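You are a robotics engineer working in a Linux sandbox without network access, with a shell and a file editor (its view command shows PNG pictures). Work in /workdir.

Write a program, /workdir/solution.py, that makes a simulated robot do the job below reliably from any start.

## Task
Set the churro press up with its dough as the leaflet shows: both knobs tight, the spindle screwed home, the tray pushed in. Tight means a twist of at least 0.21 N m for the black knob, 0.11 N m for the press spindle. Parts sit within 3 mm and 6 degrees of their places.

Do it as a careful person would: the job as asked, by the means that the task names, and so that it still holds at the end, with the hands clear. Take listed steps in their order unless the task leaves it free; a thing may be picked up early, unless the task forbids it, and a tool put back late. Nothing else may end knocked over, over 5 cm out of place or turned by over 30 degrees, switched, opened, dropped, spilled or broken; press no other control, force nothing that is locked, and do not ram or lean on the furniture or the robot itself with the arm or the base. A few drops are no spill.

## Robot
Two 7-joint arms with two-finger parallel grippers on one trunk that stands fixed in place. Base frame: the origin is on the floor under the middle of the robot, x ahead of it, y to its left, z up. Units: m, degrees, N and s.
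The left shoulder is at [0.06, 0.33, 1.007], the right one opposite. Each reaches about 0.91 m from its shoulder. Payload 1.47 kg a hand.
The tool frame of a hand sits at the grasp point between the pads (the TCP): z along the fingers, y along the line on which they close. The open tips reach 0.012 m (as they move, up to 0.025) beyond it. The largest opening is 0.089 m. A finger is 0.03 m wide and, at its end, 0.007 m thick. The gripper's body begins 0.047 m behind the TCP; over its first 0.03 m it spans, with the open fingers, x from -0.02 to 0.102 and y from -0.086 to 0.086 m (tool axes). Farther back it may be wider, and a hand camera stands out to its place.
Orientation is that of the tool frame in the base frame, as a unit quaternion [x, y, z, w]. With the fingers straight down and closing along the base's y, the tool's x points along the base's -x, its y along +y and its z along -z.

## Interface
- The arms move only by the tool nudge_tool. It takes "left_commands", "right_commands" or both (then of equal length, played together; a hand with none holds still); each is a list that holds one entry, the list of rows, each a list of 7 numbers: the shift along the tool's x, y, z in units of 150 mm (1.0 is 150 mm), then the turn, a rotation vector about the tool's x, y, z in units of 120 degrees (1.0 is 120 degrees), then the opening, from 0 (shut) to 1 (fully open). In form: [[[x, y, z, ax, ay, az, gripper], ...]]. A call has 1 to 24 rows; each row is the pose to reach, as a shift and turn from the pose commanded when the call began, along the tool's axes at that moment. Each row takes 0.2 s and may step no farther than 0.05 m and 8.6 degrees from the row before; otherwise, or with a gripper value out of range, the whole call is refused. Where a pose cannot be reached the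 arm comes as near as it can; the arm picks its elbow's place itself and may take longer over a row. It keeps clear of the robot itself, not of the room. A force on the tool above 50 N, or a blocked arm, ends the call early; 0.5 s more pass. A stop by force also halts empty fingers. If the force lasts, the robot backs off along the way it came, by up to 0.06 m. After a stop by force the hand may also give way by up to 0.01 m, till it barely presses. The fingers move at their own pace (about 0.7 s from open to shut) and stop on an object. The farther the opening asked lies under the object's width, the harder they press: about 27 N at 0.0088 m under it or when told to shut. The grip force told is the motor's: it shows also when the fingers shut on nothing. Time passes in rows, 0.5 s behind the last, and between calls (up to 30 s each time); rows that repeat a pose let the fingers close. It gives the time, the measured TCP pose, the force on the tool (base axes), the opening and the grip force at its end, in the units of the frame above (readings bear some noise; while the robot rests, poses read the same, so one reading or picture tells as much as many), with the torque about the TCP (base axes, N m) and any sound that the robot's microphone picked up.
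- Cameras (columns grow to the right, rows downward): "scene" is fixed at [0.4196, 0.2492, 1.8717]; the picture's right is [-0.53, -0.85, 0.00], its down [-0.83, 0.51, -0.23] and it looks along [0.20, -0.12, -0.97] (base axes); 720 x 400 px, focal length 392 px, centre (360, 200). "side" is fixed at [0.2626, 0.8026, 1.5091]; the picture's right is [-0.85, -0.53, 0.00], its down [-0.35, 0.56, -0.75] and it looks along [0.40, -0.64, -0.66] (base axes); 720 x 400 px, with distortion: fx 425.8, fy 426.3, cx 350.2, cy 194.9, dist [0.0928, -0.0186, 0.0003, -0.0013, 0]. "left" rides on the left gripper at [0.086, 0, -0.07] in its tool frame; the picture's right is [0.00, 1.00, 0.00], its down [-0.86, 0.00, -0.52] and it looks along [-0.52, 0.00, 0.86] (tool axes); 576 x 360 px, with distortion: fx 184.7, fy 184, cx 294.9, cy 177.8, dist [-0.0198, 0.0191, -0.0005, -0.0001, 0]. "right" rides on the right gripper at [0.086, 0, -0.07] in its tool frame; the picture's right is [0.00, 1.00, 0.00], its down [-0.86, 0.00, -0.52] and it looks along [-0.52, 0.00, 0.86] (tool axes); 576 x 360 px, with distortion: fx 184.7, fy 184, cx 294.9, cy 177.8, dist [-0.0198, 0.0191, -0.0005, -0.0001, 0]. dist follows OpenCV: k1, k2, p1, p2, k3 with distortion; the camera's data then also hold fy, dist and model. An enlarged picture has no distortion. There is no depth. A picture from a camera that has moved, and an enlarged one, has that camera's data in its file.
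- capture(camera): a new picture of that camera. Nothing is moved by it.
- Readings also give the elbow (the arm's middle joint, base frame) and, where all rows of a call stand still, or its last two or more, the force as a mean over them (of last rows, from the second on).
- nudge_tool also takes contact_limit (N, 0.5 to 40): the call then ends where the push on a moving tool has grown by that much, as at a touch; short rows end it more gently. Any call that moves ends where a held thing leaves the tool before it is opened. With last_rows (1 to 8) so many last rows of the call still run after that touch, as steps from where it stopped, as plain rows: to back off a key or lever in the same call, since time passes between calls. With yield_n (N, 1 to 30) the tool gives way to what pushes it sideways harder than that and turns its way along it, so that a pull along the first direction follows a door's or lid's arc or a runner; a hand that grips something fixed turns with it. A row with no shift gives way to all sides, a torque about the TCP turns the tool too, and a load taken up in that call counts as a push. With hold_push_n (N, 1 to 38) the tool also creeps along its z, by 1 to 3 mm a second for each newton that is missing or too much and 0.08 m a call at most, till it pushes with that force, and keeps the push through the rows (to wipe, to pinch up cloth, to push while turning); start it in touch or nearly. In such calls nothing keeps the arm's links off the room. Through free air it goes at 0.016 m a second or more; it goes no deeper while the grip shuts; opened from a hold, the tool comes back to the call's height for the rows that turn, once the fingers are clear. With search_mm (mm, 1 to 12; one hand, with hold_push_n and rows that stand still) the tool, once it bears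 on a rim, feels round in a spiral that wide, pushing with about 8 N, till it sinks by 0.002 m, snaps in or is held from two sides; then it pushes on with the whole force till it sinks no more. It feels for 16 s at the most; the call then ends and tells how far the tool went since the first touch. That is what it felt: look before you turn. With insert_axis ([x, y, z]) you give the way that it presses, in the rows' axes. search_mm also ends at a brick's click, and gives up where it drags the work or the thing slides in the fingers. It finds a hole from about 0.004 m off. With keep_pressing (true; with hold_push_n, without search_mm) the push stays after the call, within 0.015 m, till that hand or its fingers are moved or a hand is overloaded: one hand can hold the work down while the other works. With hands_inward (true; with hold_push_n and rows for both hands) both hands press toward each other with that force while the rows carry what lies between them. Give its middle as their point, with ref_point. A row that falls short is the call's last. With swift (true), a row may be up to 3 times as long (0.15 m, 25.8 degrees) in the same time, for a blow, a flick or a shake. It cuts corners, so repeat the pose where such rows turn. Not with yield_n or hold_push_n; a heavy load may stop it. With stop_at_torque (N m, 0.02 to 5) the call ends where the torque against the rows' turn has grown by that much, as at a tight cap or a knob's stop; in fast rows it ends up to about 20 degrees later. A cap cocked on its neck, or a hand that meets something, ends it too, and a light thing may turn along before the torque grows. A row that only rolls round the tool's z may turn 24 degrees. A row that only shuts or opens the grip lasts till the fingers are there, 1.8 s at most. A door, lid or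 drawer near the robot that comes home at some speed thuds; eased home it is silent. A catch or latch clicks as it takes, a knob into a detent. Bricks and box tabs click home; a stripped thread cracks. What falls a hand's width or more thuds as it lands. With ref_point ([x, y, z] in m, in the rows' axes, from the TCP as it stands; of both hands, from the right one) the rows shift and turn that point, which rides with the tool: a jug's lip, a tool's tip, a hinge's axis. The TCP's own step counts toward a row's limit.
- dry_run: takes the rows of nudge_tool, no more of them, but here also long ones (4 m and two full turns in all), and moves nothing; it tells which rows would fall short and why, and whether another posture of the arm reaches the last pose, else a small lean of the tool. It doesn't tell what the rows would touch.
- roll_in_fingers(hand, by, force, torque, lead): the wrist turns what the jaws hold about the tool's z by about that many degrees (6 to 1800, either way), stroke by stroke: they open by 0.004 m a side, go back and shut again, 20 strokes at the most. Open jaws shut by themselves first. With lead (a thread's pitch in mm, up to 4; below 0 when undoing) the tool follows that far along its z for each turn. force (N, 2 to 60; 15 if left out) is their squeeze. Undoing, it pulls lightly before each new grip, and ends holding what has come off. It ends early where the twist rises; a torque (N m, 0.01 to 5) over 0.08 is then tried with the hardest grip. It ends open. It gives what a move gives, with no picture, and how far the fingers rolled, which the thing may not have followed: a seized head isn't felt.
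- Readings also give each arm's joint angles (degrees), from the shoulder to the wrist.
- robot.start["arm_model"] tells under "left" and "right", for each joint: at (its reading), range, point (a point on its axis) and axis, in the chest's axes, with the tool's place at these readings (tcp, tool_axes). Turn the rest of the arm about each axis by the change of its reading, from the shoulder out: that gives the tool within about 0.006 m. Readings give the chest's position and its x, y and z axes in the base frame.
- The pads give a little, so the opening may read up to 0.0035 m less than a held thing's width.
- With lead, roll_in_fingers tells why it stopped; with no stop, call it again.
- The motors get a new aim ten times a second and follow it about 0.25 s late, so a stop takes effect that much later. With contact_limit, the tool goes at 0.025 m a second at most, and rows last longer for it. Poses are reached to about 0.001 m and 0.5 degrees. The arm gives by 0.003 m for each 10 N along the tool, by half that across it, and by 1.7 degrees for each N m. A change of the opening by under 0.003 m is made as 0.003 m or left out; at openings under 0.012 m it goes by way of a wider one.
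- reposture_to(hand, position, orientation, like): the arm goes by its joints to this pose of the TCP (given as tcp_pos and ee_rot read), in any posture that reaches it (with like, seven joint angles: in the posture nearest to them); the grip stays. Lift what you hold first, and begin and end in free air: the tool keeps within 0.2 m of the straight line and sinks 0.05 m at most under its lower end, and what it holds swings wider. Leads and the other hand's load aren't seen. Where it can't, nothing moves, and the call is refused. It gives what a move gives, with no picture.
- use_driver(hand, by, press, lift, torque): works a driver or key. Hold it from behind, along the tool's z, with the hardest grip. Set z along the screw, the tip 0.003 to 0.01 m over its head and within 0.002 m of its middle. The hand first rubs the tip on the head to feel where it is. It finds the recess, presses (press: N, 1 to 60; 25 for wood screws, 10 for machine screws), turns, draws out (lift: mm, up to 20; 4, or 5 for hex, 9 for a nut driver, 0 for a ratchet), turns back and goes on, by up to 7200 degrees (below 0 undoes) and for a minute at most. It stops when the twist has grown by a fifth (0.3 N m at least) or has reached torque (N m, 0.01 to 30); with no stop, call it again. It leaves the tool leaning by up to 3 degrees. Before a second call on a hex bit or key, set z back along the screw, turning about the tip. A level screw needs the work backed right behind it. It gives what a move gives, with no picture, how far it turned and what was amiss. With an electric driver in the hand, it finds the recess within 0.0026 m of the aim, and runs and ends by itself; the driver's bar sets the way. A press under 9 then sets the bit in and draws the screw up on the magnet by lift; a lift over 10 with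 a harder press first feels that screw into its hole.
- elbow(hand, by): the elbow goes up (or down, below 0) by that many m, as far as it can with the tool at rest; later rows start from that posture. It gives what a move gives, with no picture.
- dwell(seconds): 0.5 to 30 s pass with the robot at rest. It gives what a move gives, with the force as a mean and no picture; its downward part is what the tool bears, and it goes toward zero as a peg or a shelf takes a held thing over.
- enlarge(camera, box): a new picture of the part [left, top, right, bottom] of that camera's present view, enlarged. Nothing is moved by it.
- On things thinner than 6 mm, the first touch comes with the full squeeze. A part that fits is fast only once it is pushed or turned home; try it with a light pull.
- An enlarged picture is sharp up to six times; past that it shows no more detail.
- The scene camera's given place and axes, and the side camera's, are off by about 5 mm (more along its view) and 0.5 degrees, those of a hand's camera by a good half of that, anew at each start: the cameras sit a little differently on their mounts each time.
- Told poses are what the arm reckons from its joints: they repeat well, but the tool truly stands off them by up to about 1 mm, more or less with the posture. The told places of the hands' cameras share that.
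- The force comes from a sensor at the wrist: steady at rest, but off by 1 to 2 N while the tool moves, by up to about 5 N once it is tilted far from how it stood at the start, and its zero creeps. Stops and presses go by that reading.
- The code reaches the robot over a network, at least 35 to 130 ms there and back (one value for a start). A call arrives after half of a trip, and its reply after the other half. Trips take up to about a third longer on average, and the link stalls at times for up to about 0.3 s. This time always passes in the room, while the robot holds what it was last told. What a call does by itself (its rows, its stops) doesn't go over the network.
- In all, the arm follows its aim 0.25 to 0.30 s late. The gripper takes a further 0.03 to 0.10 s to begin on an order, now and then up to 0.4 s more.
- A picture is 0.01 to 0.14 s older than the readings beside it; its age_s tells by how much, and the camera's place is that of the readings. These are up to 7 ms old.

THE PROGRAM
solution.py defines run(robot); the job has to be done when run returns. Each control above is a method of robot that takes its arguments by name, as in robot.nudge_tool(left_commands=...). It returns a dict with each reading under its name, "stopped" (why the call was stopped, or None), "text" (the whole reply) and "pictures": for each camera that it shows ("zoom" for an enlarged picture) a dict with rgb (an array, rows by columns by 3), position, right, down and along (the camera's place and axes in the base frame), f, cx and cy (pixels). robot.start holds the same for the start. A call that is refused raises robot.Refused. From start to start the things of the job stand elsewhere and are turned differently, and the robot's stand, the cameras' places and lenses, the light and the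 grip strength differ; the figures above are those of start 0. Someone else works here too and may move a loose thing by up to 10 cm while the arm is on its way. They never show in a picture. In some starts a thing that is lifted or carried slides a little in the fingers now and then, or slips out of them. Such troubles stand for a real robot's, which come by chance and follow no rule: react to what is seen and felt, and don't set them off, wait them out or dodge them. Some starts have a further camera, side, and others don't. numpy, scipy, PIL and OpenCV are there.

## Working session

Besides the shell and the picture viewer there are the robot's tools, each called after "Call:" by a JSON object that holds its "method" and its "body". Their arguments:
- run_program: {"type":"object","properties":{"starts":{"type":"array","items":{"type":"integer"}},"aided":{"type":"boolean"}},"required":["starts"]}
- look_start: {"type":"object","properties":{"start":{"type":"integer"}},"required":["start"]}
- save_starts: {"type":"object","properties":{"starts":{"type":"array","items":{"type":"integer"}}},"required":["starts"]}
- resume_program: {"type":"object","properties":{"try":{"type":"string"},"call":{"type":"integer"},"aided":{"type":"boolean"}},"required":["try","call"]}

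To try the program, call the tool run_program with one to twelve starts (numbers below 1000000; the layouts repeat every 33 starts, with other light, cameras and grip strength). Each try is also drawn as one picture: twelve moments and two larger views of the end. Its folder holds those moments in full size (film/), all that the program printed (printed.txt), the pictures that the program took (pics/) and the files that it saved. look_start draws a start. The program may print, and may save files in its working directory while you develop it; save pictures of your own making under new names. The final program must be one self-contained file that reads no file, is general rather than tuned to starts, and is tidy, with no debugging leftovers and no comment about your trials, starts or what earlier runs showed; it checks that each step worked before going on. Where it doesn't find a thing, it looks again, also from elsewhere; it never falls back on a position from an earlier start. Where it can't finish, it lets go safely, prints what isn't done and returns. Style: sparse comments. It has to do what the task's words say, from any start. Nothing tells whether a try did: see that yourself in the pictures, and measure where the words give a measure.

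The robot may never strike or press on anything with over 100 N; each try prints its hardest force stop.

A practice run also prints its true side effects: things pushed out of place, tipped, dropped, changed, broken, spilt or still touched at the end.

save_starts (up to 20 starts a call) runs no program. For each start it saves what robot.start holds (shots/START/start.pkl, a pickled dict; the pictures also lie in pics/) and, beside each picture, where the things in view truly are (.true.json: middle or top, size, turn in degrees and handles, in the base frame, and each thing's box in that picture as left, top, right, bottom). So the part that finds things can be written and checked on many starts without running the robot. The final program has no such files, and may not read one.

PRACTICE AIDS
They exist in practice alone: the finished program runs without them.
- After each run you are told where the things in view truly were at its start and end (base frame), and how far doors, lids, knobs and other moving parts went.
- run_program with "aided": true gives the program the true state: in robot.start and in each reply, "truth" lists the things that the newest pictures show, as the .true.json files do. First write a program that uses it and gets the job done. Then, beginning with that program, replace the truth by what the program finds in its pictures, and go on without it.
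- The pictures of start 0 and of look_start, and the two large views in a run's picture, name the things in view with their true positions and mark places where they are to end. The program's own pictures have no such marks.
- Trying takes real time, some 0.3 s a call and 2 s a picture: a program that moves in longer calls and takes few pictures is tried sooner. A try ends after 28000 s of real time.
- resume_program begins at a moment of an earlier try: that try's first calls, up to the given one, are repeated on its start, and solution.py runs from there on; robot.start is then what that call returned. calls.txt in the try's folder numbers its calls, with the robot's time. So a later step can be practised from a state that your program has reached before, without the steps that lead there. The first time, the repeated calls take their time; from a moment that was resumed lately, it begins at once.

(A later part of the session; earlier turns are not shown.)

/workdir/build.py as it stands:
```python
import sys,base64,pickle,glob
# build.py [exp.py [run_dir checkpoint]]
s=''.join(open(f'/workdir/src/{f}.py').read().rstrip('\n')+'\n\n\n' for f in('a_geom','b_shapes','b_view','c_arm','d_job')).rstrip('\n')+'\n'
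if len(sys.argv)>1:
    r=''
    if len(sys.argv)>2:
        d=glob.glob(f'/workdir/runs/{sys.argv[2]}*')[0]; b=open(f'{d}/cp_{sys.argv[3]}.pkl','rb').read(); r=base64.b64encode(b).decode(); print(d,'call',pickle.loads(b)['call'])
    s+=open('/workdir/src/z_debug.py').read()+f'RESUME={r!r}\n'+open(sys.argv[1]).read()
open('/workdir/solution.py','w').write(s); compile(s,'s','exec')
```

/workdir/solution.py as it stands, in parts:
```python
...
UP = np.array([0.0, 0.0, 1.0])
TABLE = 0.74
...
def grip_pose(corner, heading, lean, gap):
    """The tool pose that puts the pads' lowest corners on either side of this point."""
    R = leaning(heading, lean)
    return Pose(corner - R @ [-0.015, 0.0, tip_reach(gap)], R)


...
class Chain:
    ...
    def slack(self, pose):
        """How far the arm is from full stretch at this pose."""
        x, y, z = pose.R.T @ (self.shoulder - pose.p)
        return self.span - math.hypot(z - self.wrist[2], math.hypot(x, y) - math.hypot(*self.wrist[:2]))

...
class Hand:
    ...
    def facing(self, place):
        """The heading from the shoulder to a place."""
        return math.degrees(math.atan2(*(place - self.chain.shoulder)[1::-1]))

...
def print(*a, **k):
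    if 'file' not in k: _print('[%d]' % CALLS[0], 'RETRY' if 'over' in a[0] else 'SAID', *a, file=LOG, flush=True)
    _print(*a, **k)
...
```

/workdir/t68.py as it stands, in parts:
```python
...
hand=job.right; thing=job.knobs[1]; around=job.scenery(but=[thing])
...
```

```bash
cd /workdir && python3 build.py && python3 - <<'E'
import ast,re,collections
s=open('solution.py').read(); t=ast.parse(s)
print('long lines',[i+1 for i,l in enumerate(s.splitlines()) if len(l)>120], 'lines',s.count('\n'))
words=collections.Counter(re.findall(r'\w+',s))
names={n.name for n in ast.walk(t) if isinstance(n,(ast.FunctionDef,ast.ClassDef))}|{n.id for n in ast.walk(t) if isinstance(n,ast.Name) and isinstance(n.ctx,ast.Store)}
print('used once',[n for n in names if words[n]<2 and not n.startswith('_')])
for f in ast.walk(t):
    if isinstance(f,ast.FunctionDef):
        st={n.id for n in ast.walk(f) if isinstance(n,ast.Name) and isinstance(n.ctx,ast.Store)}|{a.arg for a in f.args.args}
        ld={n.id for n in ast.walk(f) if isinstance(n,ast.Name) and isinstance(n.ctx,ast.Load)}
        if st-ld-{'_','self'}: print(f.name,st-ld-{'_','self'})
print(re.findall(r'open\(|pickle|truth|log\(',s))
E
sed -n '/    def recover/,/    def lower/p' solution.py; cp solution.py sol_049.py; rm -rf src_049; cp -r src src_049
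```

```text
long lines [] lines 1570
used once ['run']
['log(']
    def recover(self, hand, thing):
        """Finds a part however it lies and turns it, grip by grip, until it stands."""
        for _ in range(6):
            pose = self.search(hand, thing)
            level = pose.p[2] - thing.shape.depth(pose.R)
            thing.pose = upright([*pose.world(thing.shape.waist)[:2], level], wrapped(pose.heading, 180))
            if pose.tilt < 9 or len(thing.shape.rests) == 1:
                floor = min(TABLE, thing.first_floor, key=lambda floor: abs(floor - level))
                thing.floor = floor if abs(floor - level) < 0.003 else level
                thing.pose = thing.pose.raised(thing.floor - level)
                return
            pose, spots = pose.raised(max(0.0, TABLE - level)), self.spots(hand, thing)
            turn = self.plan_turn(hand, thing, pose, spots)
            if turn:
                self.turn_over(hand, thing, pose, *turn)
            else:
                self.draw_clear(hand, thing, *self.plan_draw(hand, thing, pose, spots))
        raise Failed(f"the {thing.shape.name} does not stay upright")

    def spots(self, hand, thing):
        """The places with most bare table round them, to set a part down."""
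        middle = np.array([0.6, hand.chain.shoulder[1] * 0.9, TABLE])
        self.look_over(hand, middle)
        view, around = hand.look(middle, 0.42), self.scenery(but=[thing])
        grid = middle + np.mgrid[-3:7, -14:15, 0:1].reshape(3, -1).T * 0.02
        return sorted(grid, key=lambda spot: 0.1 * apart(spot, middle) - min(room_for(spot[None], 0, around), 0.08)
                      - 0.1 * view.painted("table", spot, 0.06))[:12]

    def plan_turn(self, hand, thing, pose, spots):
        """The tool's poses to take a fallen part and to set it down as near to upright as can be; its thickness."""
        shape, around, turns = thing.shape, self.scenery(but=[thing]), []
        for turn in turning_grips(shape, pose):
            room = room_to_pinch(hand, turn.pick, turn.thick, around)
            if room > 0:
                turns.append(turn._replace(worth=turn.worth + min(room, 0.005) - 0.02 * (room < 0.001)))
        for tilt, _, pick, thick, lean in sorted(turns, key=lambda turn: (turn.tilt, -turn.worth)):
            if not hand.chain.gets_to(pick, around):
                continue
            held, places = pick.inverse() @ pose, []
            into_block = shape is SPINDLE and tilt == 0 and thing.stood
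            for spot, heading in itertools.product([thing.stood.p] if into_block else spots, range(-180, 180, 15)):
                rest = shape.lying(spot, leaning(heading, lean) @ held.R)
                place = rest @ held.inverse()
                room, outward = room_to_pinch(hand, place, thick, around), rest.R[:, 2] @ ahead(hand.facing(spot))
                if room > 0.004:
                    places.append((min(room, 0.03) - 0.01 * outward - 5e-5 * abs(heading), place))
            for _, place in sorted(places, key=lambda item: -item[0])[:10]:
                if hand.chain.gets_to(place, around):
                    return pick, place, thick
        return None

    def plan_draw(self, hand, thing, pose, spots):
        """The tool's poses to pinch a part just as it lies and to put it down where there is room; its thickness."""
        shape, around, draws = thing.shape, self.scenery(but=[thing]), []
        waist, floor = pose.world(shape.waist), floor_under(shape, pose)
        points = np.vstack([pose.world(shape.edges[:, :3] * MM), pose.p]) - waist
        corner = np.r_[waist[:2], floor + 0.003]
        shifts = [(spot - waist) * [1, 1, 0] * min(1.0, reach / apart(spot, waist)) + UP * (TABLE - floor)
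                  for spot in spots[::3] for reach in (0.08, 0.16, 0.24)]
        shifts = [shift for shift in shifts if room_for(points + waist + shift, 0.005, around) > 0]
        for swing, lean, aside in itertools.product(range(-90, 91, 15), range(0, 61, 10), (0, -0.008, 0.008)):
            heading = hand.facing(waist) + swing
            pick = grip_pose(corner + (aside + 0.015 * (lean / 45 - 1)) * ahead(heading), heading, lean, 0)
            thick = 2 * abs(points @ ahead(heading + 90)).max()
            room = min(0.008, room_to_pinch(hand, pick, thick, around)) if thick + PLAY < FULL_GAP else 0
            for shift in shifts if room > 0 else ():
                way = [pick.moved(shift * [share, share, 0] + UP * HOP) for share in np.linspace(0, 1, 9)]
                if min(clearance(tool, thick + PLAY, around) for tool in way + [pick.moved(shift)]) > 0.003:
                    draws.append((room - 0.1 * thick - 0.3 * abs(aside), pick, pick.moved(shift), thick))
                    break
        for _, pick, place, thick in sorted(draws, key=lambda draw: -draw[0]):
            if hand.chain.gets_to(pick, around) and hand.chain.gets_to(place, around):
                return pick, place, thick
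        raise Failed(f"the {shape.name} lies where the fingers cannot take it")

    def draw_clear(self, hand, thing, pick, place, thick):
        """Takes a part that no grip can turn, low over the table, to where there is more reach and room."""
        self.come_down_on(hand, thing, pick, thick)
        hand.set_gap(GRIPS[thing.shape].shut * MM)
        hand.go(pick.raised(HOP), step=0.005)
        hand.move(place.raised(pick.p[2] + HOP - place.p[2]), step=0.005, contact_limit=5)
        hand.move(hand.pose.raised(place.p[2] - hand.pose.p[2]), step=0.003, contact_limit=3)
        hand.set_gap(thick + PLAY)
        thing.pose = upright([*hand.pose.p[:2], TABLE])
        hand.go(hand.pose.raised(0.08), step=0.015)

    def come_down_on(self, hand, thing, pick, thick):
        hand.set_gap(thick + PLAY)
        hand.travel(hand.perch(pick))
        self.lower(hand, pick)
        if hand.pose.p[2] > pick.p[2] + 0.003:
            raise Retry(f"the fingers met something on the way to the {thing.shape.name}")

    def turn_over(self, hand, thing, pose, pick, place, thick):
        self.come_down_on(hand, thing, pick, thick)
        self.grasp(hand, thing, GRIPS[DOUGH].thick * MM if thing is self.dough else thick)
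        hand.bear(pick.raised(0.04), 0.015)
        hand.bear(hand.perch(pick), 0.025)
        hand.travel(hand.perch(place))
        hand.load.way.append(hand.pose)
        self.lower(hand, place.raised(-0.003))
        if not hand.holds(hand.load.thick) or hand.pose.p[2] > place.p[2] + 0.006:
            raise Retry(f"the {thing.shape.name} did not come down where it should")
        hand.set_gap(thick + PLAY)
        hand.load, thing.pose = None, upright((place @ pick.inverse() @ pose).p)
        hand.go(place.raised(0.08), step=0.015)
        hand.go(hand.perch(place))

    @staticmethod
    def lower(hand, tool):
```

Call:
{"method": "run_program", "body": {"starts": [113,114,115,116,117,118,119,120,121,122,123,124]}}

```text
start 113: the program ran to its end; ended at 1301 s after 792 calls; force stops 0; side effects: none; picture: runs/049_start113/film.png
truly, at the start (base frame, m): press stand middle [0.732, 0.11, 0.84], turned -104.0 degrees; star die middle [0.759, 0.454, 0.771], turned -114.0 degrees; barrel seal middle [0.606, 0.5, 0.742], turned -89.0 degrees; press barrel middle [0.572, 0.193, 0.79], turned -64.0 degrees; chilled dough middle [0.627, -0.283, 0.773], turned -62.0 degrees; press piston middle [0.587, 0.343, 0.755], turned -97.0 degrees; press yoke middle [0.776, -0.271, 0.753], turned -111.0 degrees; catch tray middle [0.605, -0.095, 0.75], turned -97.0 degrees; black knob middle [0.582, -0.183, 0.751], turned -77.0 degrees; black knob middle [0.644, -0.183, 0.751], turned -83.0 degrees; press spindle middle [0.718, 0.363, 0.796], turned -114.0 degrees; dough dish middle [0.627, -0.283, 0.743], turned -62.0 degrees
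truly, at the end (base frame, m): press stand middle [0.732, 0.11, 0.84], turned -104.0 degrees; star die middle [0.756, 0.103, 0.811], turned -103.0 degrees; barrel seal middle [0.755, 0.103, 0.817], turned -125.0 degrees; press barrel middle [0.756, 0.103, 0.87], turned -63.0 degrees; chilled dough middle [0.755, 0.103, 0.857], turned -35.0 degrees; press piston middle [0.756, 0.102, 0.901], turned -117.0 degrees; press yoke middle [0.755, 0.103, 0.933], turned -105.0 degrees; catch tray middle [0.728, 0.111, 0.764], turned -105.0 degrees; black knob middle [0.74, 0.044, 0.942], turned -123.0 degrees; black knob middle [0.771, 0.164, 0.942], turned -62.0 degrees; press spindle middle [0.756, 0.103, 0.97], turned -119.0 degrees; dough dish middle [0.627, -0.283, 0.743], turned -62.0 degrees; parts block middle [0.739, 0.409, 0.755], turned -114.0 degrees
The churro press is set up.

start 114: the program ran to its end; ended at 1193 s after 739 calls; force stops 0; side effects: none; picture: runs/049_start114/film.png
truly, at the start (base frame, m): press stand middle [0.705, 0.133, 0.84], turned -97.0 degrees; star die middle [0.715, 0.485, 0.771], turned -97.0 degrees; barrel seal middle [0.608, 0.51, 0.742], turned -99.0 degrees; press barrel middle [0.593, 0.297, 0.79], turned -84.0 degrees; chilled dough middle [0.59, -0.3, 0.773], turned -98.0 degrees; press piston middle [0.589, 0.418, 0.755], turned -69.0 degrees; press yoke middle [0.712, -0.219, 0.753], turned -84.0 degrees; catch tray middle [0.65, -0.039, 0.75], turned -86.0 degrees; black knob middle [0.579, -0.21, 0.751], turned -116.0 degrees; black knob middle [0.559, -0.134, 0.751], turned -55.0 degrees; press spindle middle [0.703, 0.386, 0.796], turned -97.0 degrees; dough dish middle [0.59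, -0.3, 0.743], turned -98.0 degrees
truly, at the end (base frame, m): press stand middle [0.705, 0.133, 0.84], turned -97.0 degrees; star die middle [0.73, 0.13, 0.811], turned -99.0 degrees; barrel seal middle [0.73, 0.13, 0.817], turned -138.0 degrees; press barrel middle [0.73, 0.131, 0.87], turned -85.0 degrees; chilled dough middle [0.73, 0.132, 0.857], turned -69.0 degrees; press piston middle [0.731, 0.13, 0.901], turned -95.0 degrees; press yoke middle [0.73, 0.13, 0.933], turned -97.0 degrees; catch tray middle [0.701, 0.135, 0.764], turned -97.0 degrees; black knob middle [0.737, 0.192, 0.942], turned -178.0 degrees; black knob middle [0.723, 0.069, 0.942], turned -70.0 degrees; press spindle middle [0.73, 0.13, 0.97], turned -114.0 degrees; dough dish middle [0.59, -0.3, 0.743], turned -98.0 degrees; parts block middle [0.709, 0.436, 0.755], turned -97.0 degrees
Starting this step over: the yoke is not where it was.
The churro press is set up.

start 115: the program ran to its end; ended at 1350 s after 797 calls; force stops 0; side effects: none; picture: runs/049_start115/film.png
truly, at the start (base frame, m): press stand middle [0.677, 0.07, 0.84], turned -90.0 degrees; star die middle [0.693, 0.437, 0.771], turned -58.0 degrees; barrel seal middle [0.585, 0.477, 0.742], turned -90.0 degrees; press barrel middle [0.695, 0.234, 0.79], turned -78.0 degrees; chilled dough middle [0.644, -0.271, 0.773], turned -86.0 degrees; press piston middle [0.583, 0.401, 0.755], turned -119.0 degrees; press yoke middle [0.8, -0.168, 0.753], turned -102.0 degrees; catch tray middle [0.614, -0.106, 0.75], turned -89.0 degrees; black knob middle [0.547, -0.208, 0.751], turned -98.0 degrees; black knob middle [0.681, -0.188, 0.751], turned -111.0 degrees; press spindle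 middle [0.745, 0.352, 0.796], turned -58.0 degrees; dough dish middle [0.644, -0.271, 0.743], turned -86.0 degrees
truly, at the end (base frame, m): press stand middle [0.677, 0.07, 0.84], turned -89.0 degrees; star die middle [0.702, 0.07, 0.811], turned -68.0 degrees; barrel seal middle [0.702, 0.07, 0.817], turned -55.0 degrees; press barrel middle [0.702, 0.071, 0.87], turned -71.0 degrees; chilled dough middle [0.702, 0.072, 0.857], turned -60.0 degrees; press piston middle [0.702, 0.071, 0.901], turned -143.0 degrees; press yoke middle [0.701, 0.071, 0.933], turned -89.0 degrees; catch tray middle [0.673, 0.071, 0.764], turned -90.0 degrees; black knob middle [0.701, 0.133, 0.942], turned -62.0 degrees; black knob middle [0.702, 0.009, 0.942], turned -129.0 degrees; press spindle middle [0.702, 0.071, 0.97], turned -72.0 degrees; dough dish middle [0.644, -0.271, 0.743], turned -86.0 degrees; parts block middle [0.719, 0.395, 0.755], turned -58.0 degrees
Starting this step over: the right hand did not get there (stopped in row 5 (right hand): the held thing left the tool; the commanded pose is now the measured one).
Starting this step over: the right hand did not get there (stopped in row 12 (right hand): the held thing left the tool; the commanded pose is now the measured one).
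The churro press is set up.

start 116: the program ran to its end; ended at 1241 s after 744 calls; force stops 0; side effects: none; picture: runs/049_start116/film.png
truly, at the start (base frame, m): press stand middle [0.66, 0.147, 0.84], turned -90.0 degrees; star die middle [0.716, 0.416, 0.771], turned -89.0 degrees; barrel seal middle [0.686, 0.52, 0.742], turned -80.0 degrees; press barrel middle [0.558, 0.314, 0.79], turned -60.0 degrees; chilled dough middle [0.619, -0.282, 0.773], turned -121.0 degrees; press piston middle [0.581, 0.436, 0.755], turned -102.0 degrees; press yoke middle [0.768, -0.239, 0.753], turned -62.0 degrees; catch tray middle [0.677, -0.01, 0.75], turned -97.0 degrees; black knob middle [0.616, -0.111, 0.751], turned -107.0 degrees; black knob middle [0.552, -0.147, 0.751], turned -90.0 degrees; press spindle middle [0.718, 0.316, 0.796], turned -89.0 degrees; dough dish middle [0.619, -0.282, 0.743], turned -121.0 degrees
truly, at the end (base frame, m): press stand middle [0.66, 0.147, 0.84], turned -90.0 degrees; star die middle [0.685, 0.146, 0.811], turned -94.0 degrees; barrel seal middle [0.685, 0.146, 0.817], turned -43.0 degrees; press barrel middle [0.685, 0.146, 0.87], turned -60.0 degrees; chilled dough middle [0.686, 0.145, 0.857], turned -82.0 degrees; press piston middle [0.685, 0.146, 0.901], turned -129.0 degrees; press yoke middle [0.685, 0.147, 0.933], turned -90.0 degrees; catch tray middle [0.656, 0.147, 0.764], turned -90.0 degrees; black knob middle [0.685, 0.209, 0.942], turned -120.0 degrees; black knob middle [0.685, 0.085, 0.942], turned -66.0 degrees; press spindle middle [0.685, 0.146, 0.97], turned -68.0 degrees; dough dish middle [0.619, -0.282, 0.743], turned -121.0 degrees; parts block middle [0.717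, 0.366, 0.755], turned -89.0 degrees
The churro press is set up.

start 117: the program ran to its end; ended at 1218 s after 731 calls; force stops 0; side effects: none; picture: runs/049_start117/film.png
truly, at the start (base frame, m): press stand middle [0.698, 0.092, 0.84], turned -103.0 degrees; star die middle [0.759, 0.43, 0.771], turned -121.0 degrees; barrel seal middle [0.615, 0.556, 0.742], turned -75.0 degrees; press barrel middle [0.576, 0.33, 0.79], turned -79.0 degrees; chilled dough middle [0.659, -0.344, 0.773], turned -125.0 degrees; press piston middle [0.578, 0.426, 0.755], turned -94.0 degrees; press yoke middle [0.806, -0.161, 0.753], turned -94.0 degrees; catch tray middle [0.661, -0.087, 0.75], turned -87.0 degrees; black knob middle [0.544, -0.227, 0.751], turned -119.0 degrees; black knob middle [0.681, -0.233, 0.751], turned -69.0 degrees; press spindle middle [0.707, 0.345, 0.796], turned -121.0 degrees
truly, at the end (base frame, m): press stand middle [0.698, 0.092, 0.84], turned -103.0 degrees; star die middle [0.722, 0.087, 0.811], turned -105.0 degrees; barrel seal middle [0.722, 0.086, 0.817], turned -119.0 degrees; press barrel middle [0.723, 0.087, 0.87], turned -93.0 degrees; chilled dough middle [0.723, 0.086, 0.857], turned -91.0 degrees; press piston middle [0.722, 0.087, 0.901], turned -120.0 degrees; press yoke middle [0.722, 0.087, 0.933], turned -103.0 degrees; catch tray middle [0.694, 0.093, 0.764], turned -104.0 degrees; black knob middle [0.737, 0.147, 0.942], turned -114.0 degrees; black knob middle [0.708, 0.026, 0.942], turned -69.0 degrees; press spindle middle [0.723, 0.087, 0.97], turned -116.0 degrees; dough dish middle [0.659, -0.344, 0.743], turned -125.0 degrees; parts block middle [0.733, 0.387, 0.755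], turned -121.0 degrees
The churro press is set up.

start 118: the program ran to its end; ended at 1225 s after 766 calls; force stops 0; side effects: none; picture: runs/049_start118/film.png
truly, at the start (base frame, m): press stand middle [0.709, 0.08, 0.84], turned -91.0 degrees; star die middle [0.716, 0.399, 0.771], turned -79.0 degrees; barrel seal middle [0.68, 0.532, 0.742], turned -112.0 degrees; press barrel middle [0.593, 0.287, 0.79], turned -97.0 degrees; chilled dough middle [0.668, -0.306, 0.773], turned -94.0 degrees; press piston middle [0.582, 0.401, 0.755], turned -85.0 degrees; press yoke middle [0.823, -0.202, 0.753], turned -89.0 degrees; catch tray middle [0.636, -0.103, 0.75], turned -86.0 degrees; black knob middle [0.563, -0.202, 0.751], turned -90.0 degrees; black knob middle [0.74, -0.201, 0.751], turned -66.0 degrees; press spindle middle [0.735, 0.301, 0.796], turned -79.0 degrees
truly, at the end (base frame, m): press stand middle [0.708, 0.08, 0.84], turned -91.0 degrees; star die middle [0.734, 0.079, 0.811], turned -84.0 degrees; barrel seal middle [0.734, 0.079, 0.817], turned -138.0 degrees; press barrel middle [0.734, 0.08, 0.87], turned -92.0 degrees; chilled dough middle [0.732, 0.081, 0.857], turned -73.0 degrees; press piston middle [0.734, 0.08, 0.901], turned -121.0 degrees; press yoke middle [0.733, 0.08, 0.933], turned -91.0 degrees; catch tray middle [0.704, 0.079, 0.764], turned -91.0 degrees; black knob middle [0.734, 0.142, 0.942], turned -61.0 degrees; black knob middle [0.733, 0.018, 0.942], turned -64.0 degrees; press spindle middle [0.733, 0.08, 0.97], turned -73.0 degrees; dough dish middle [0.669, -0.306, 0.743], turned -94.0 degrees; parts block middle [0.725, 0.35, 0.755], turned -79.0 degrees
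Starting this step over: the fingers missed the dough.
Starting this step over: the yoke is not where it was.
The churro press is set up.

start 119: the program ran to its end; ended at 1213 s after 743 calls; force stops 0; side effects: none; picture: runs/049_start119/film.png
truly, at the start (base frame, m): press stand middle [0.646, 0.13, 0.84], turned -91.0 degrees; star die middle [0.717, 0.392, 0.771], turned -93.0 degrees; barrel seal middle [0.632, 0.564, 0.742], turned -65.0 degrees; press barrel middle [0.568, 0.301, 0.79], turned -84.0 degrees; chilled dough middle [0.584, -0.295, 0.773], turned -107.0 degrees; press piston middle [0.571, 0.405, 0.755], turned -66.0 degrees; press yoke middle [0.78, -0.173, 0.753], turned -97.0 degrees; catch tray middle [0.619, -0.079, 0.75], turned -118.0 degrees; black knob middle [0.551, -0.186, 0.751], turned -70.0 degrees; black knob middle [0.703, -0.2, 0.751], turned -100.0 degrees; press spindle middle [0.712, 0.292, 0.796], turned -93.0 degrees; dough dish middle [0.584, -0.295, 0.743], turned -107.0 degrees
truly, at the end (base frame, m): press stand middle [0.646, 0.13, 0.84], turned -91.0 degrees; star die middle [0.671, 0.13, 0.811], turned -94.0 degrees; barrel seal middle [0.671, 0.13, 0.817], turned -86.0 degrees; press barrel middle [0.671, 0.13, 0.87], turned -80.0 degrees; chilled dough middle [0.67, 0.132, 0.857], turned -68.0 degrees; press piston middle [0.672, 0.13, 0.901], turned -94.0 degrees; press yoke middle [0.671, 0.13, 0.933], turned -90.0 degrees; catch tray middle [0.642, 0.132, 0.764], turned -91.0 degrees; black knob middle [0.672, 0.191, 0.942], turned -54.0 degrees; black knob middle [0.67, 0.067, 0.942], turned -59.0 degrees; press spindle middle [0.671, 0.13, 0.97], turned -113.0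 degrees; dough dish middle [0.584, -0.295, 0.743], turned -107.0 degrees; parts block middle [0.715, 0.342, 0.755], turned -93.0 degrees
Starting this step over: the left hand did not get there (stopped in row 5 (left hand): the held thing left the tool; the commanded pose is now the measured one).
The churro press is set up.

start 120: the program ran to its end; ended at 1138 s after 724 calls; force stops 0; side effects: none; picture: runs/049_start120/film.png
truly, at the start (base frame, m): press stand middle [0.649, 0.11, 0.84], turned -69.0 degrees; star die middle [0.74, 0.488, 0.771], turned -105.0 degrees; barrel seal middle [0.562, 0.464, 0.742], turned -80.0 degrees; press barrel middle [0.61, 0.268, 0.79], turned -85.0 degrees; chilled dough middle [0.598, -0.329, 0.773], turned -118.0 degrees; press piston middle [0.621, 0.395, 0.755], turned -87.0 degrees; press yoke middle [0.835, -0.233, 0.753], turned -75.0 degrees; catch tray middle [0.626, -0.085, 0.75], turned -107.0 degrees; black knob middle [0.537, -0.186, 0.751], turned -76.0 degrees; black knob middle [0.721, -0.232, 0.751], turned -75.0 degrees; press spindle middle [0.715, 0.391, 0.796], turned -105.0 degrees; dough dish middle [0.598, -0.329, 0.743], turned -118.0 degrees
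truly, at the end (base frame, m): press stand middle [0.649, 0.109, 0.84], turned -69.0 degrees; star die middle [0.672, 0.118, 0.811], turned -69.0 degrees; barrel seal middle [0.672, 0.117, 0.817], turned -80.0 degrees; press barrel middle [0.673, 0.118, 0.87], turned -59.0 degrees; chilled dough middle [0.673, 0.118, 0.857], turned -88.0 degrees; press piston middle [0.673, 0.118, 0.901], turned -113.0 degrees; press yoke middle [0.672, 0.119, 0.933], turned -69.0 degrees; catch tray middle [0.645, 0.109, 0.764], turned -69.0 degrees; black knob middle [0.694, 0.06, 0.942], turned -62.0 degrees; black knob middle [0.65, 0.176, 0.942], turned -56.0 degrees; press spindle middle [0.672, 0.119, 0.97], turned -116.0 degrees; dough dish middle [0.598, -0.329, 0.743], turned -118.0 degrees; parts block middle [0.727, 0.439, 0.755], turned -104.0 degrees
The churro press is set up.

start 121: the program ran to its end; ended at 1156 s after 731 calls; force stops 0; side effects: none; picture: runs/049_start121/film.png
truly, at the start (base frame, m): press stand middle [0.634, 0.106, 0.84], turned -68.0 degrees; star die middle [0.747, 0.45, 0.771], turned -111.0 degrees; barrel seal middle [0.609, 0.562, 0.742], turned -81.0 degrees; press barrel middle [0.561, 0.318, 0.79], turned -115.0 degrees; chilled dough middle [0.661, -0.316, 0.773], turned -67.0 degrees; press piston middle [0.59, 0.436, 0.755], turned -109.0 degrees; press yoke middle [0.805, -0.274, 0.753], turned -109.0 degrees; catch tray middle [0.73, -0.11, 0.75], turned -87.0 degrees; black knob middle [0.582, -0.135, 0.751], turned -80.0 degrees; black knob middle [0.603, -0.06, 0.751], turned -58.0 degrees; press spindle middle [0.71, 0.357, 0.796], turned -111.0 degrees; dough dish middle [0.661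, -0.316, 0.743], turned -67.0 degrees
truly, at the end (base frame, m): press stand middle [0.634, 0.106, 0.84], turned -68.0 degrees; star die middle [0.657, 0.116, 0.811], turned -71.0 degrees; barrel seal middle [0.657, 0.116, 0.817], turned -90.0 degrees; press barrel middle [0.658, 0.117, 0.87], turned -94.0 degrees; chilled dough middle [0.657, 0.116, 0.857], turned -28.0 degrees; press piston middle [0.659, 0.117, 0.901], turned -141.0 degrees; press yoke middle [0.656, 0.117, 0.933], turned -68.0 degrees; catch tray middle [0.63, 0.107, 0.764], turned -68.0 degrees; black knob middle [0.68, 0.058, 0.942], turned -66.0 degrees; black knob middle [0.634, 0.173, 0.942], turned -53.0 degrees; press spindle middle [0.657, 0.116, 0.97], turned -116.0 degrees; dough dish middle [0.662, -0.316, 0.743], turned -67.0 degrees; parts block middle [0.728, 0.403, 0.755], turned -111.0 degrees
The churro press is set up.

start 122: the program ran to its end; ended at 636 s after 367 calls; force stops 0; side effects: none; picture: runs/049_start122/film.png
truly, at the start (base frame, m): press stand middle [0.698, 0.131, 0.84], turned -103.0 degrees; star die middle [0.695, 0.444, 0.771], turned -102.0 degrees; barrel seal middle [0.626, 0.548, 0.742], turned -112.0 degrees; press barrel middle [0.581, 0.303, 0.79], turned -93.0 degrees; chilled dough middle [0.588, -0.304, 0.773], turned -90.0 degrees; press piston middle [0.58, 0.395, 0.755], turned -80.0 degrees; press yoke middle [0.699, -0.304, 0.753], turned -112.0 degrees; catch tray middle [0.748, -0.062, 0.75], turned -83.0 degrees; black knob middle [0.607, -0.122, 0.751], turned -90.0 degrees; black knob middle [0.557, -0.172, 0.751], turned -70.0 degrees; press spindle middle [0.674, 0.347, 0.796], turned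 -102.0 degrees
truly, at the end (base frame, m): press stand middle [0.698, 0.131, 0.84], turned -103.0 degrees; star die middle [0.723, 0.126, 0.811], turned -108.0 degrees; barrel seal middle [0.724, 0.125, 0.817], turned -146.0 degrees; press barrel middle [0.723, 0.125, 0.87], turned -101.0 degrees; chilled dough middle [0.721, 0.124, 0.857], turned -61.0 degrees; press piston middle [0.723, 0.126, 0.901], turned -97.0 degrees; press yoke middle [0.723, 0.125, 0.933], turned -103.0 degrees; catch tray middle [0.748, -0.062, 0.75], turned -83.0 degrees; black knob middle [0.737, 0.186, 0.949], turned -128.0 degrees; black knob middle [0.942, -0.155, 0.753], turned -21.0 degrees; press spindle middle [0.674, 0.347, 0.796], turned -102.0 degrees; dough dish middle [0.588, -0.304, 0.743], turned -90.0 degrees; parts block middle [0.685, 0.396, 0.755], turned -102.0 degrees
Starting this step over: the left hand did not get there (stopped in row 4 (left hand): the held thing left the tool; the commanded pose is now the measured one).
Starting this step over: the left hand did not get there (stopped in row 5 (left hand): the held thing left the tool; the commanded pose is now the measured one).
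Starting this step over: the right hand did not get there (stopped in row 9 (right hand): the held thing left the tool; the commanded pose is now the measured one).
Stopping: the knob lies where the fingers cannot take it. Not done: put the right knob on; tighten the left knob; tighten the right knob; put the spindle in; screw the spindle home; push the tray in.

start 123: the program ran to its end; ended at 1205 s after 729 calls; force stops 0; side effects: none; picture: runs/049_start123/film.png
truly, at the start (base frame, m): press stand middle [0.695, 0.145, 0.84], turned -94.0 degrees; star die middle [0.763, 0.437, 0.771], turned -105.0 degrees; barrel seal middle [0.568, 0.546, 0.742], turned -99.0 degrees; press barrel middle [0.576, 0.288, 0.79], turned -92.0 degrees; chilled dough middle [0.642, -0.289, 0.773], turned -91.0 degrees; press piston middle [0.587, 0.435, 0.755], turned -77.0 degrees; press yoke middle [0.752, -0.263, 0.753], turned -99.0 degrees; catch tray middle [0.697, -0.068, 0.75], turned -124.0 degrees; black knob middle [0.552, -0.124, 0.751], turned -106.0 degrees; black knob middle [0.604, -0.184, 0.751], turned -118.0 degrees; press spindle middle [0.737, 0.341, 0.796], turned -105.0 degrees; parts block middle [0.75, 0.389, 0.755], turned -105.0 degrees
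truly, at the end (base frame, m): press stand middle [0.695, 0.145, 0.84], turned -94.0 degrees; star die middle [0.719, 0.144, 0.811], turned -94.0 degrees; barrel seal middle [0.719, 0.143, 0.817], turned -136.0 degrees; press barrel middle [0.72, 0.143, 0.87], turned -91.0 degrees; chilled dough middle [0.72, 0.142, 0.857], turned -67.0 degrees; press piston middle [0.72, 0.143, 0.901], turned -99.0 degrees; press yoke middle [0.719, 0.144, 0.933], turned -94.0 degrees; catch tray middle [0.69, 0.146, 0.764], turned -94.0 degrees; black knob middle [0.715, 0.082, 0.942], turned -120.0 degrees; black knob middle [0.724, 0.205, 0.942], turned -118.0 degrees; press spindle middle [0.72, 0.143, 0.97], turned -112.0 degrees; dough dish middle [0.642, -0.289, 0.743], turned -91.0 degrees; parts block middle [0.75, 0.389, 0.755], turned -105.0 degrees
The churro press is set up.

start 124: the program ran to its end; ended at 1257 s after 754 calls; force stops 0; side effects: none; picture: runs/049_start124/film.png
truly, at the start (base frame, m): press stand middle [0.638, 0.135, 0.84], turned -96.0 degrees; star die middle [0.733, 0.398, 0.771], turned -84.0 degrees; barrel seal middle [0.589, 0.529, 0.742], turned -74.0 degrees; press barrel middle [0.601, 0.328, 0.79], turned -89.0 degrees; chilled dough middle [0.624, -0.278, 0.773], turned -106.0 degrees; press piston middle [0.609, 0.419, 0.755], turned -94.0 degrees; press yoke middle [0.794, -0.281, 0.753], turned -65.0 degrees; catch tray middle [0.631, -0.071, 0.75], turned -86.0 degrees; black knob middle [0.693, -0.17, 0.751], turned -58.0 degrees; black knob middle [0.754, -0.132, 0.751], turned -124.0 degrees; press spindle middle [0.744, 0.299, 0.796], turned -84.0 degrees
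truly, at the end (base frame, m): press stand middle [0.638, 0.135, 0.84], turned -96.0 degrees; star die middle [0.664, 0.133, 0.811], turned -95.0 degrees; barrel seal middle [0.663, 0.134, 0.817], turned -110.0 degrees; press barrel middle [0.665, 0.133, 0.87], turned -94.0 degrees; chilled dough middle [0.665, 0.133, 0.857], turned -70.0 degrees; press piston middle [0.664, 0.133, 0.901], turned -117.0 degrees; press yoke middle [0.664, 0.133, 0.933], turned -96.0 degrees; catch tray middle [0.634, 0.136, 0.764], turned -96.0 degrees; black knob middle [0.657, 0.071, 0.942], turned -62.0 degrees; black knob middle [0.669, 0.195, 0.942], turned -56.0 degrees; press spindle middle [0.664, 0.132, 0.97], turned -72.0 degrees; dough dish middle [0.624, -0.278, 0.743], turned -106.0 degrees; parts block middle [0.738, 0.348, 0.755], turned -84.0 degrees
Starting this step over: the right hand did not get there (stopped in row 4 (right hand): the held thing left the tool; the commanded pose is now the measured one).
The churro press is set up.
```

View /workdir/runs/049_start122/film.png

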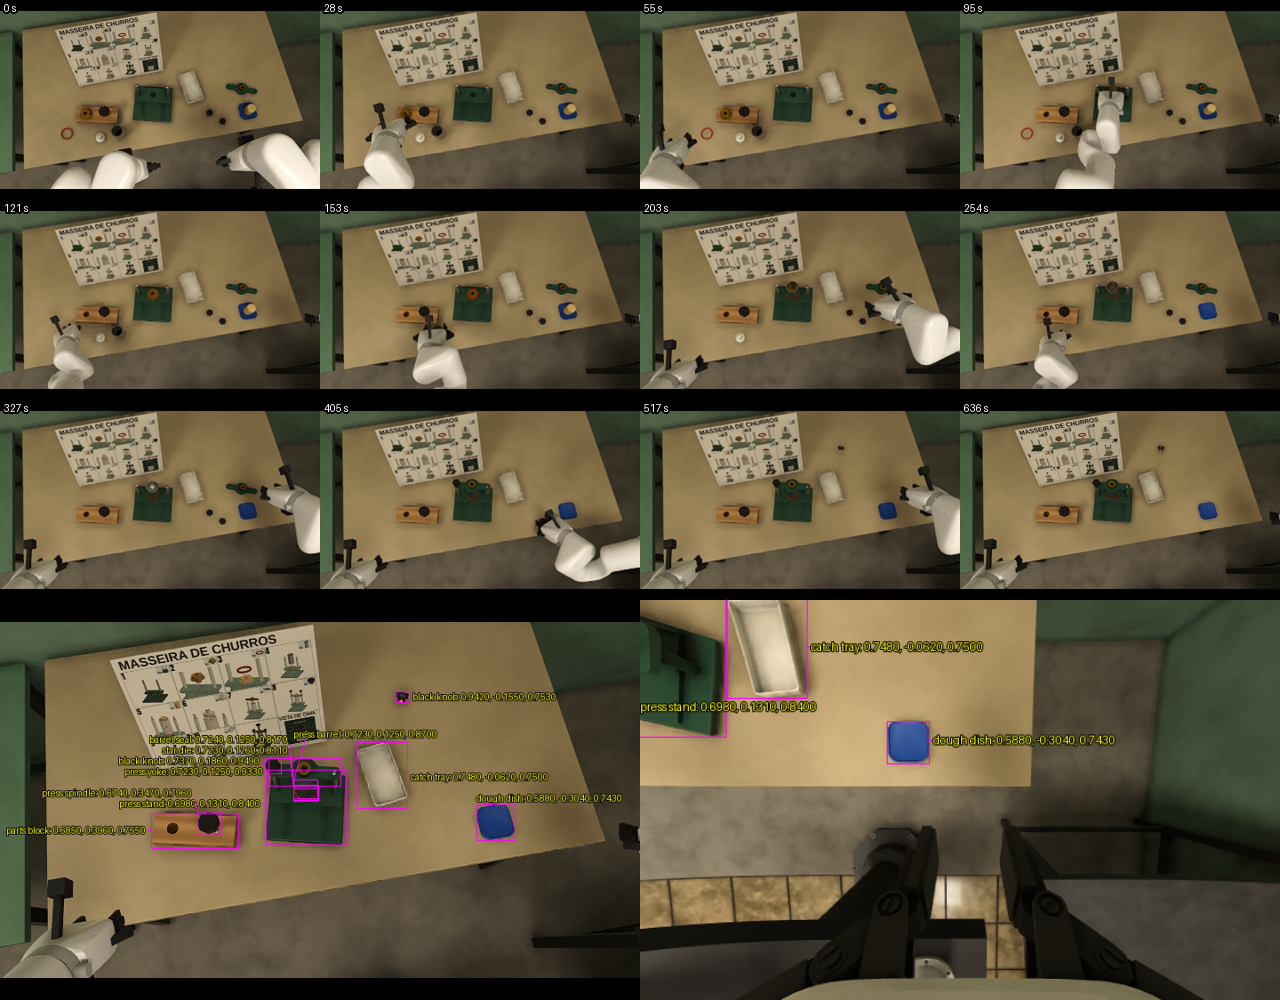

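View /workdir/runs/049_start115/film.png

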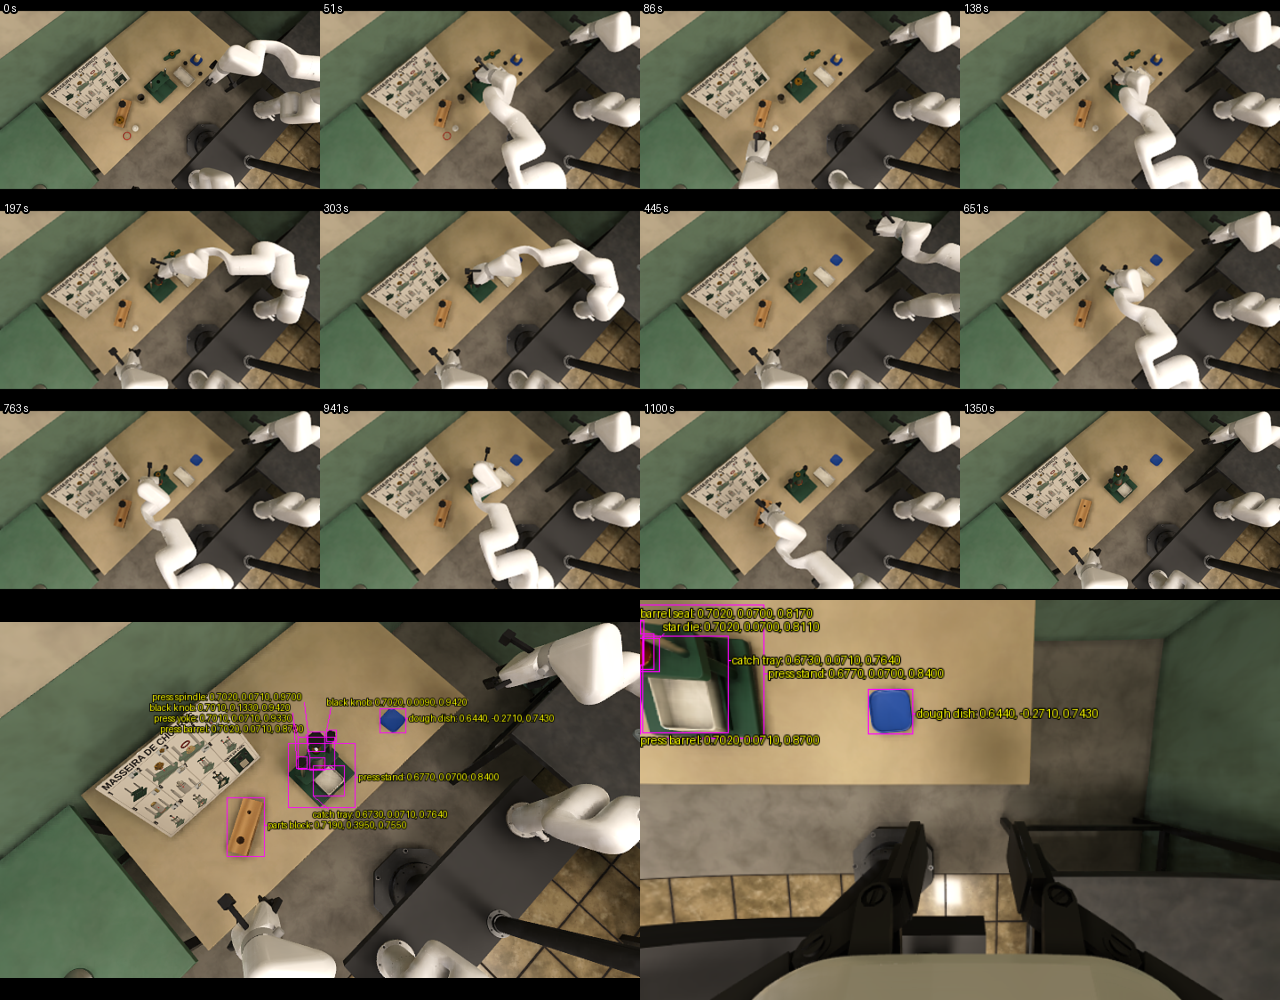

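```bash
cd /workdir && cmp solution.py sol_049.py && cmp solution.py runs/049_start124/solution.py && echo same && grep -c "left the tool" runs/049_*/printed.txt | grep -v ":0"; python3 - <<'E'
exec(open('t68.py').read().split("if __name__")[0])
p=np.array([0.942,-0.155,TABLE+0.002])
print('spare reach',max(hand.chain.slack(grip_pose(p,hand.facing(p),l,0)) for l in range(30,66,5)).round(3),'distance',np.linalg.norm(p+UP*0.011-hand.chain.shoulder).round(3))
E
```

```text
same
runs/049_start115/printed.txt:2
runs/049_start119/printed.txt:1
runs/049_start122/printed.txt:3
runs/049_start124/printed.txt:1
spare reach -0.011 distance 0.935
```

```bash
cd /workdir && cmp solution.py sol_049.py && echo same && python3 -c "import ast;t=ast.parse(open('solution.py').read());print([n.name for n in t.body if isinstance(n,ast.FunctionDef) and n.name=='run'])" && wc -l solution.py && grep -nE "open\(|pickle|truth|imwrite|np\.load|np\.save" solution.py | head
```

```text
same
['run']
1570 solution.py
```

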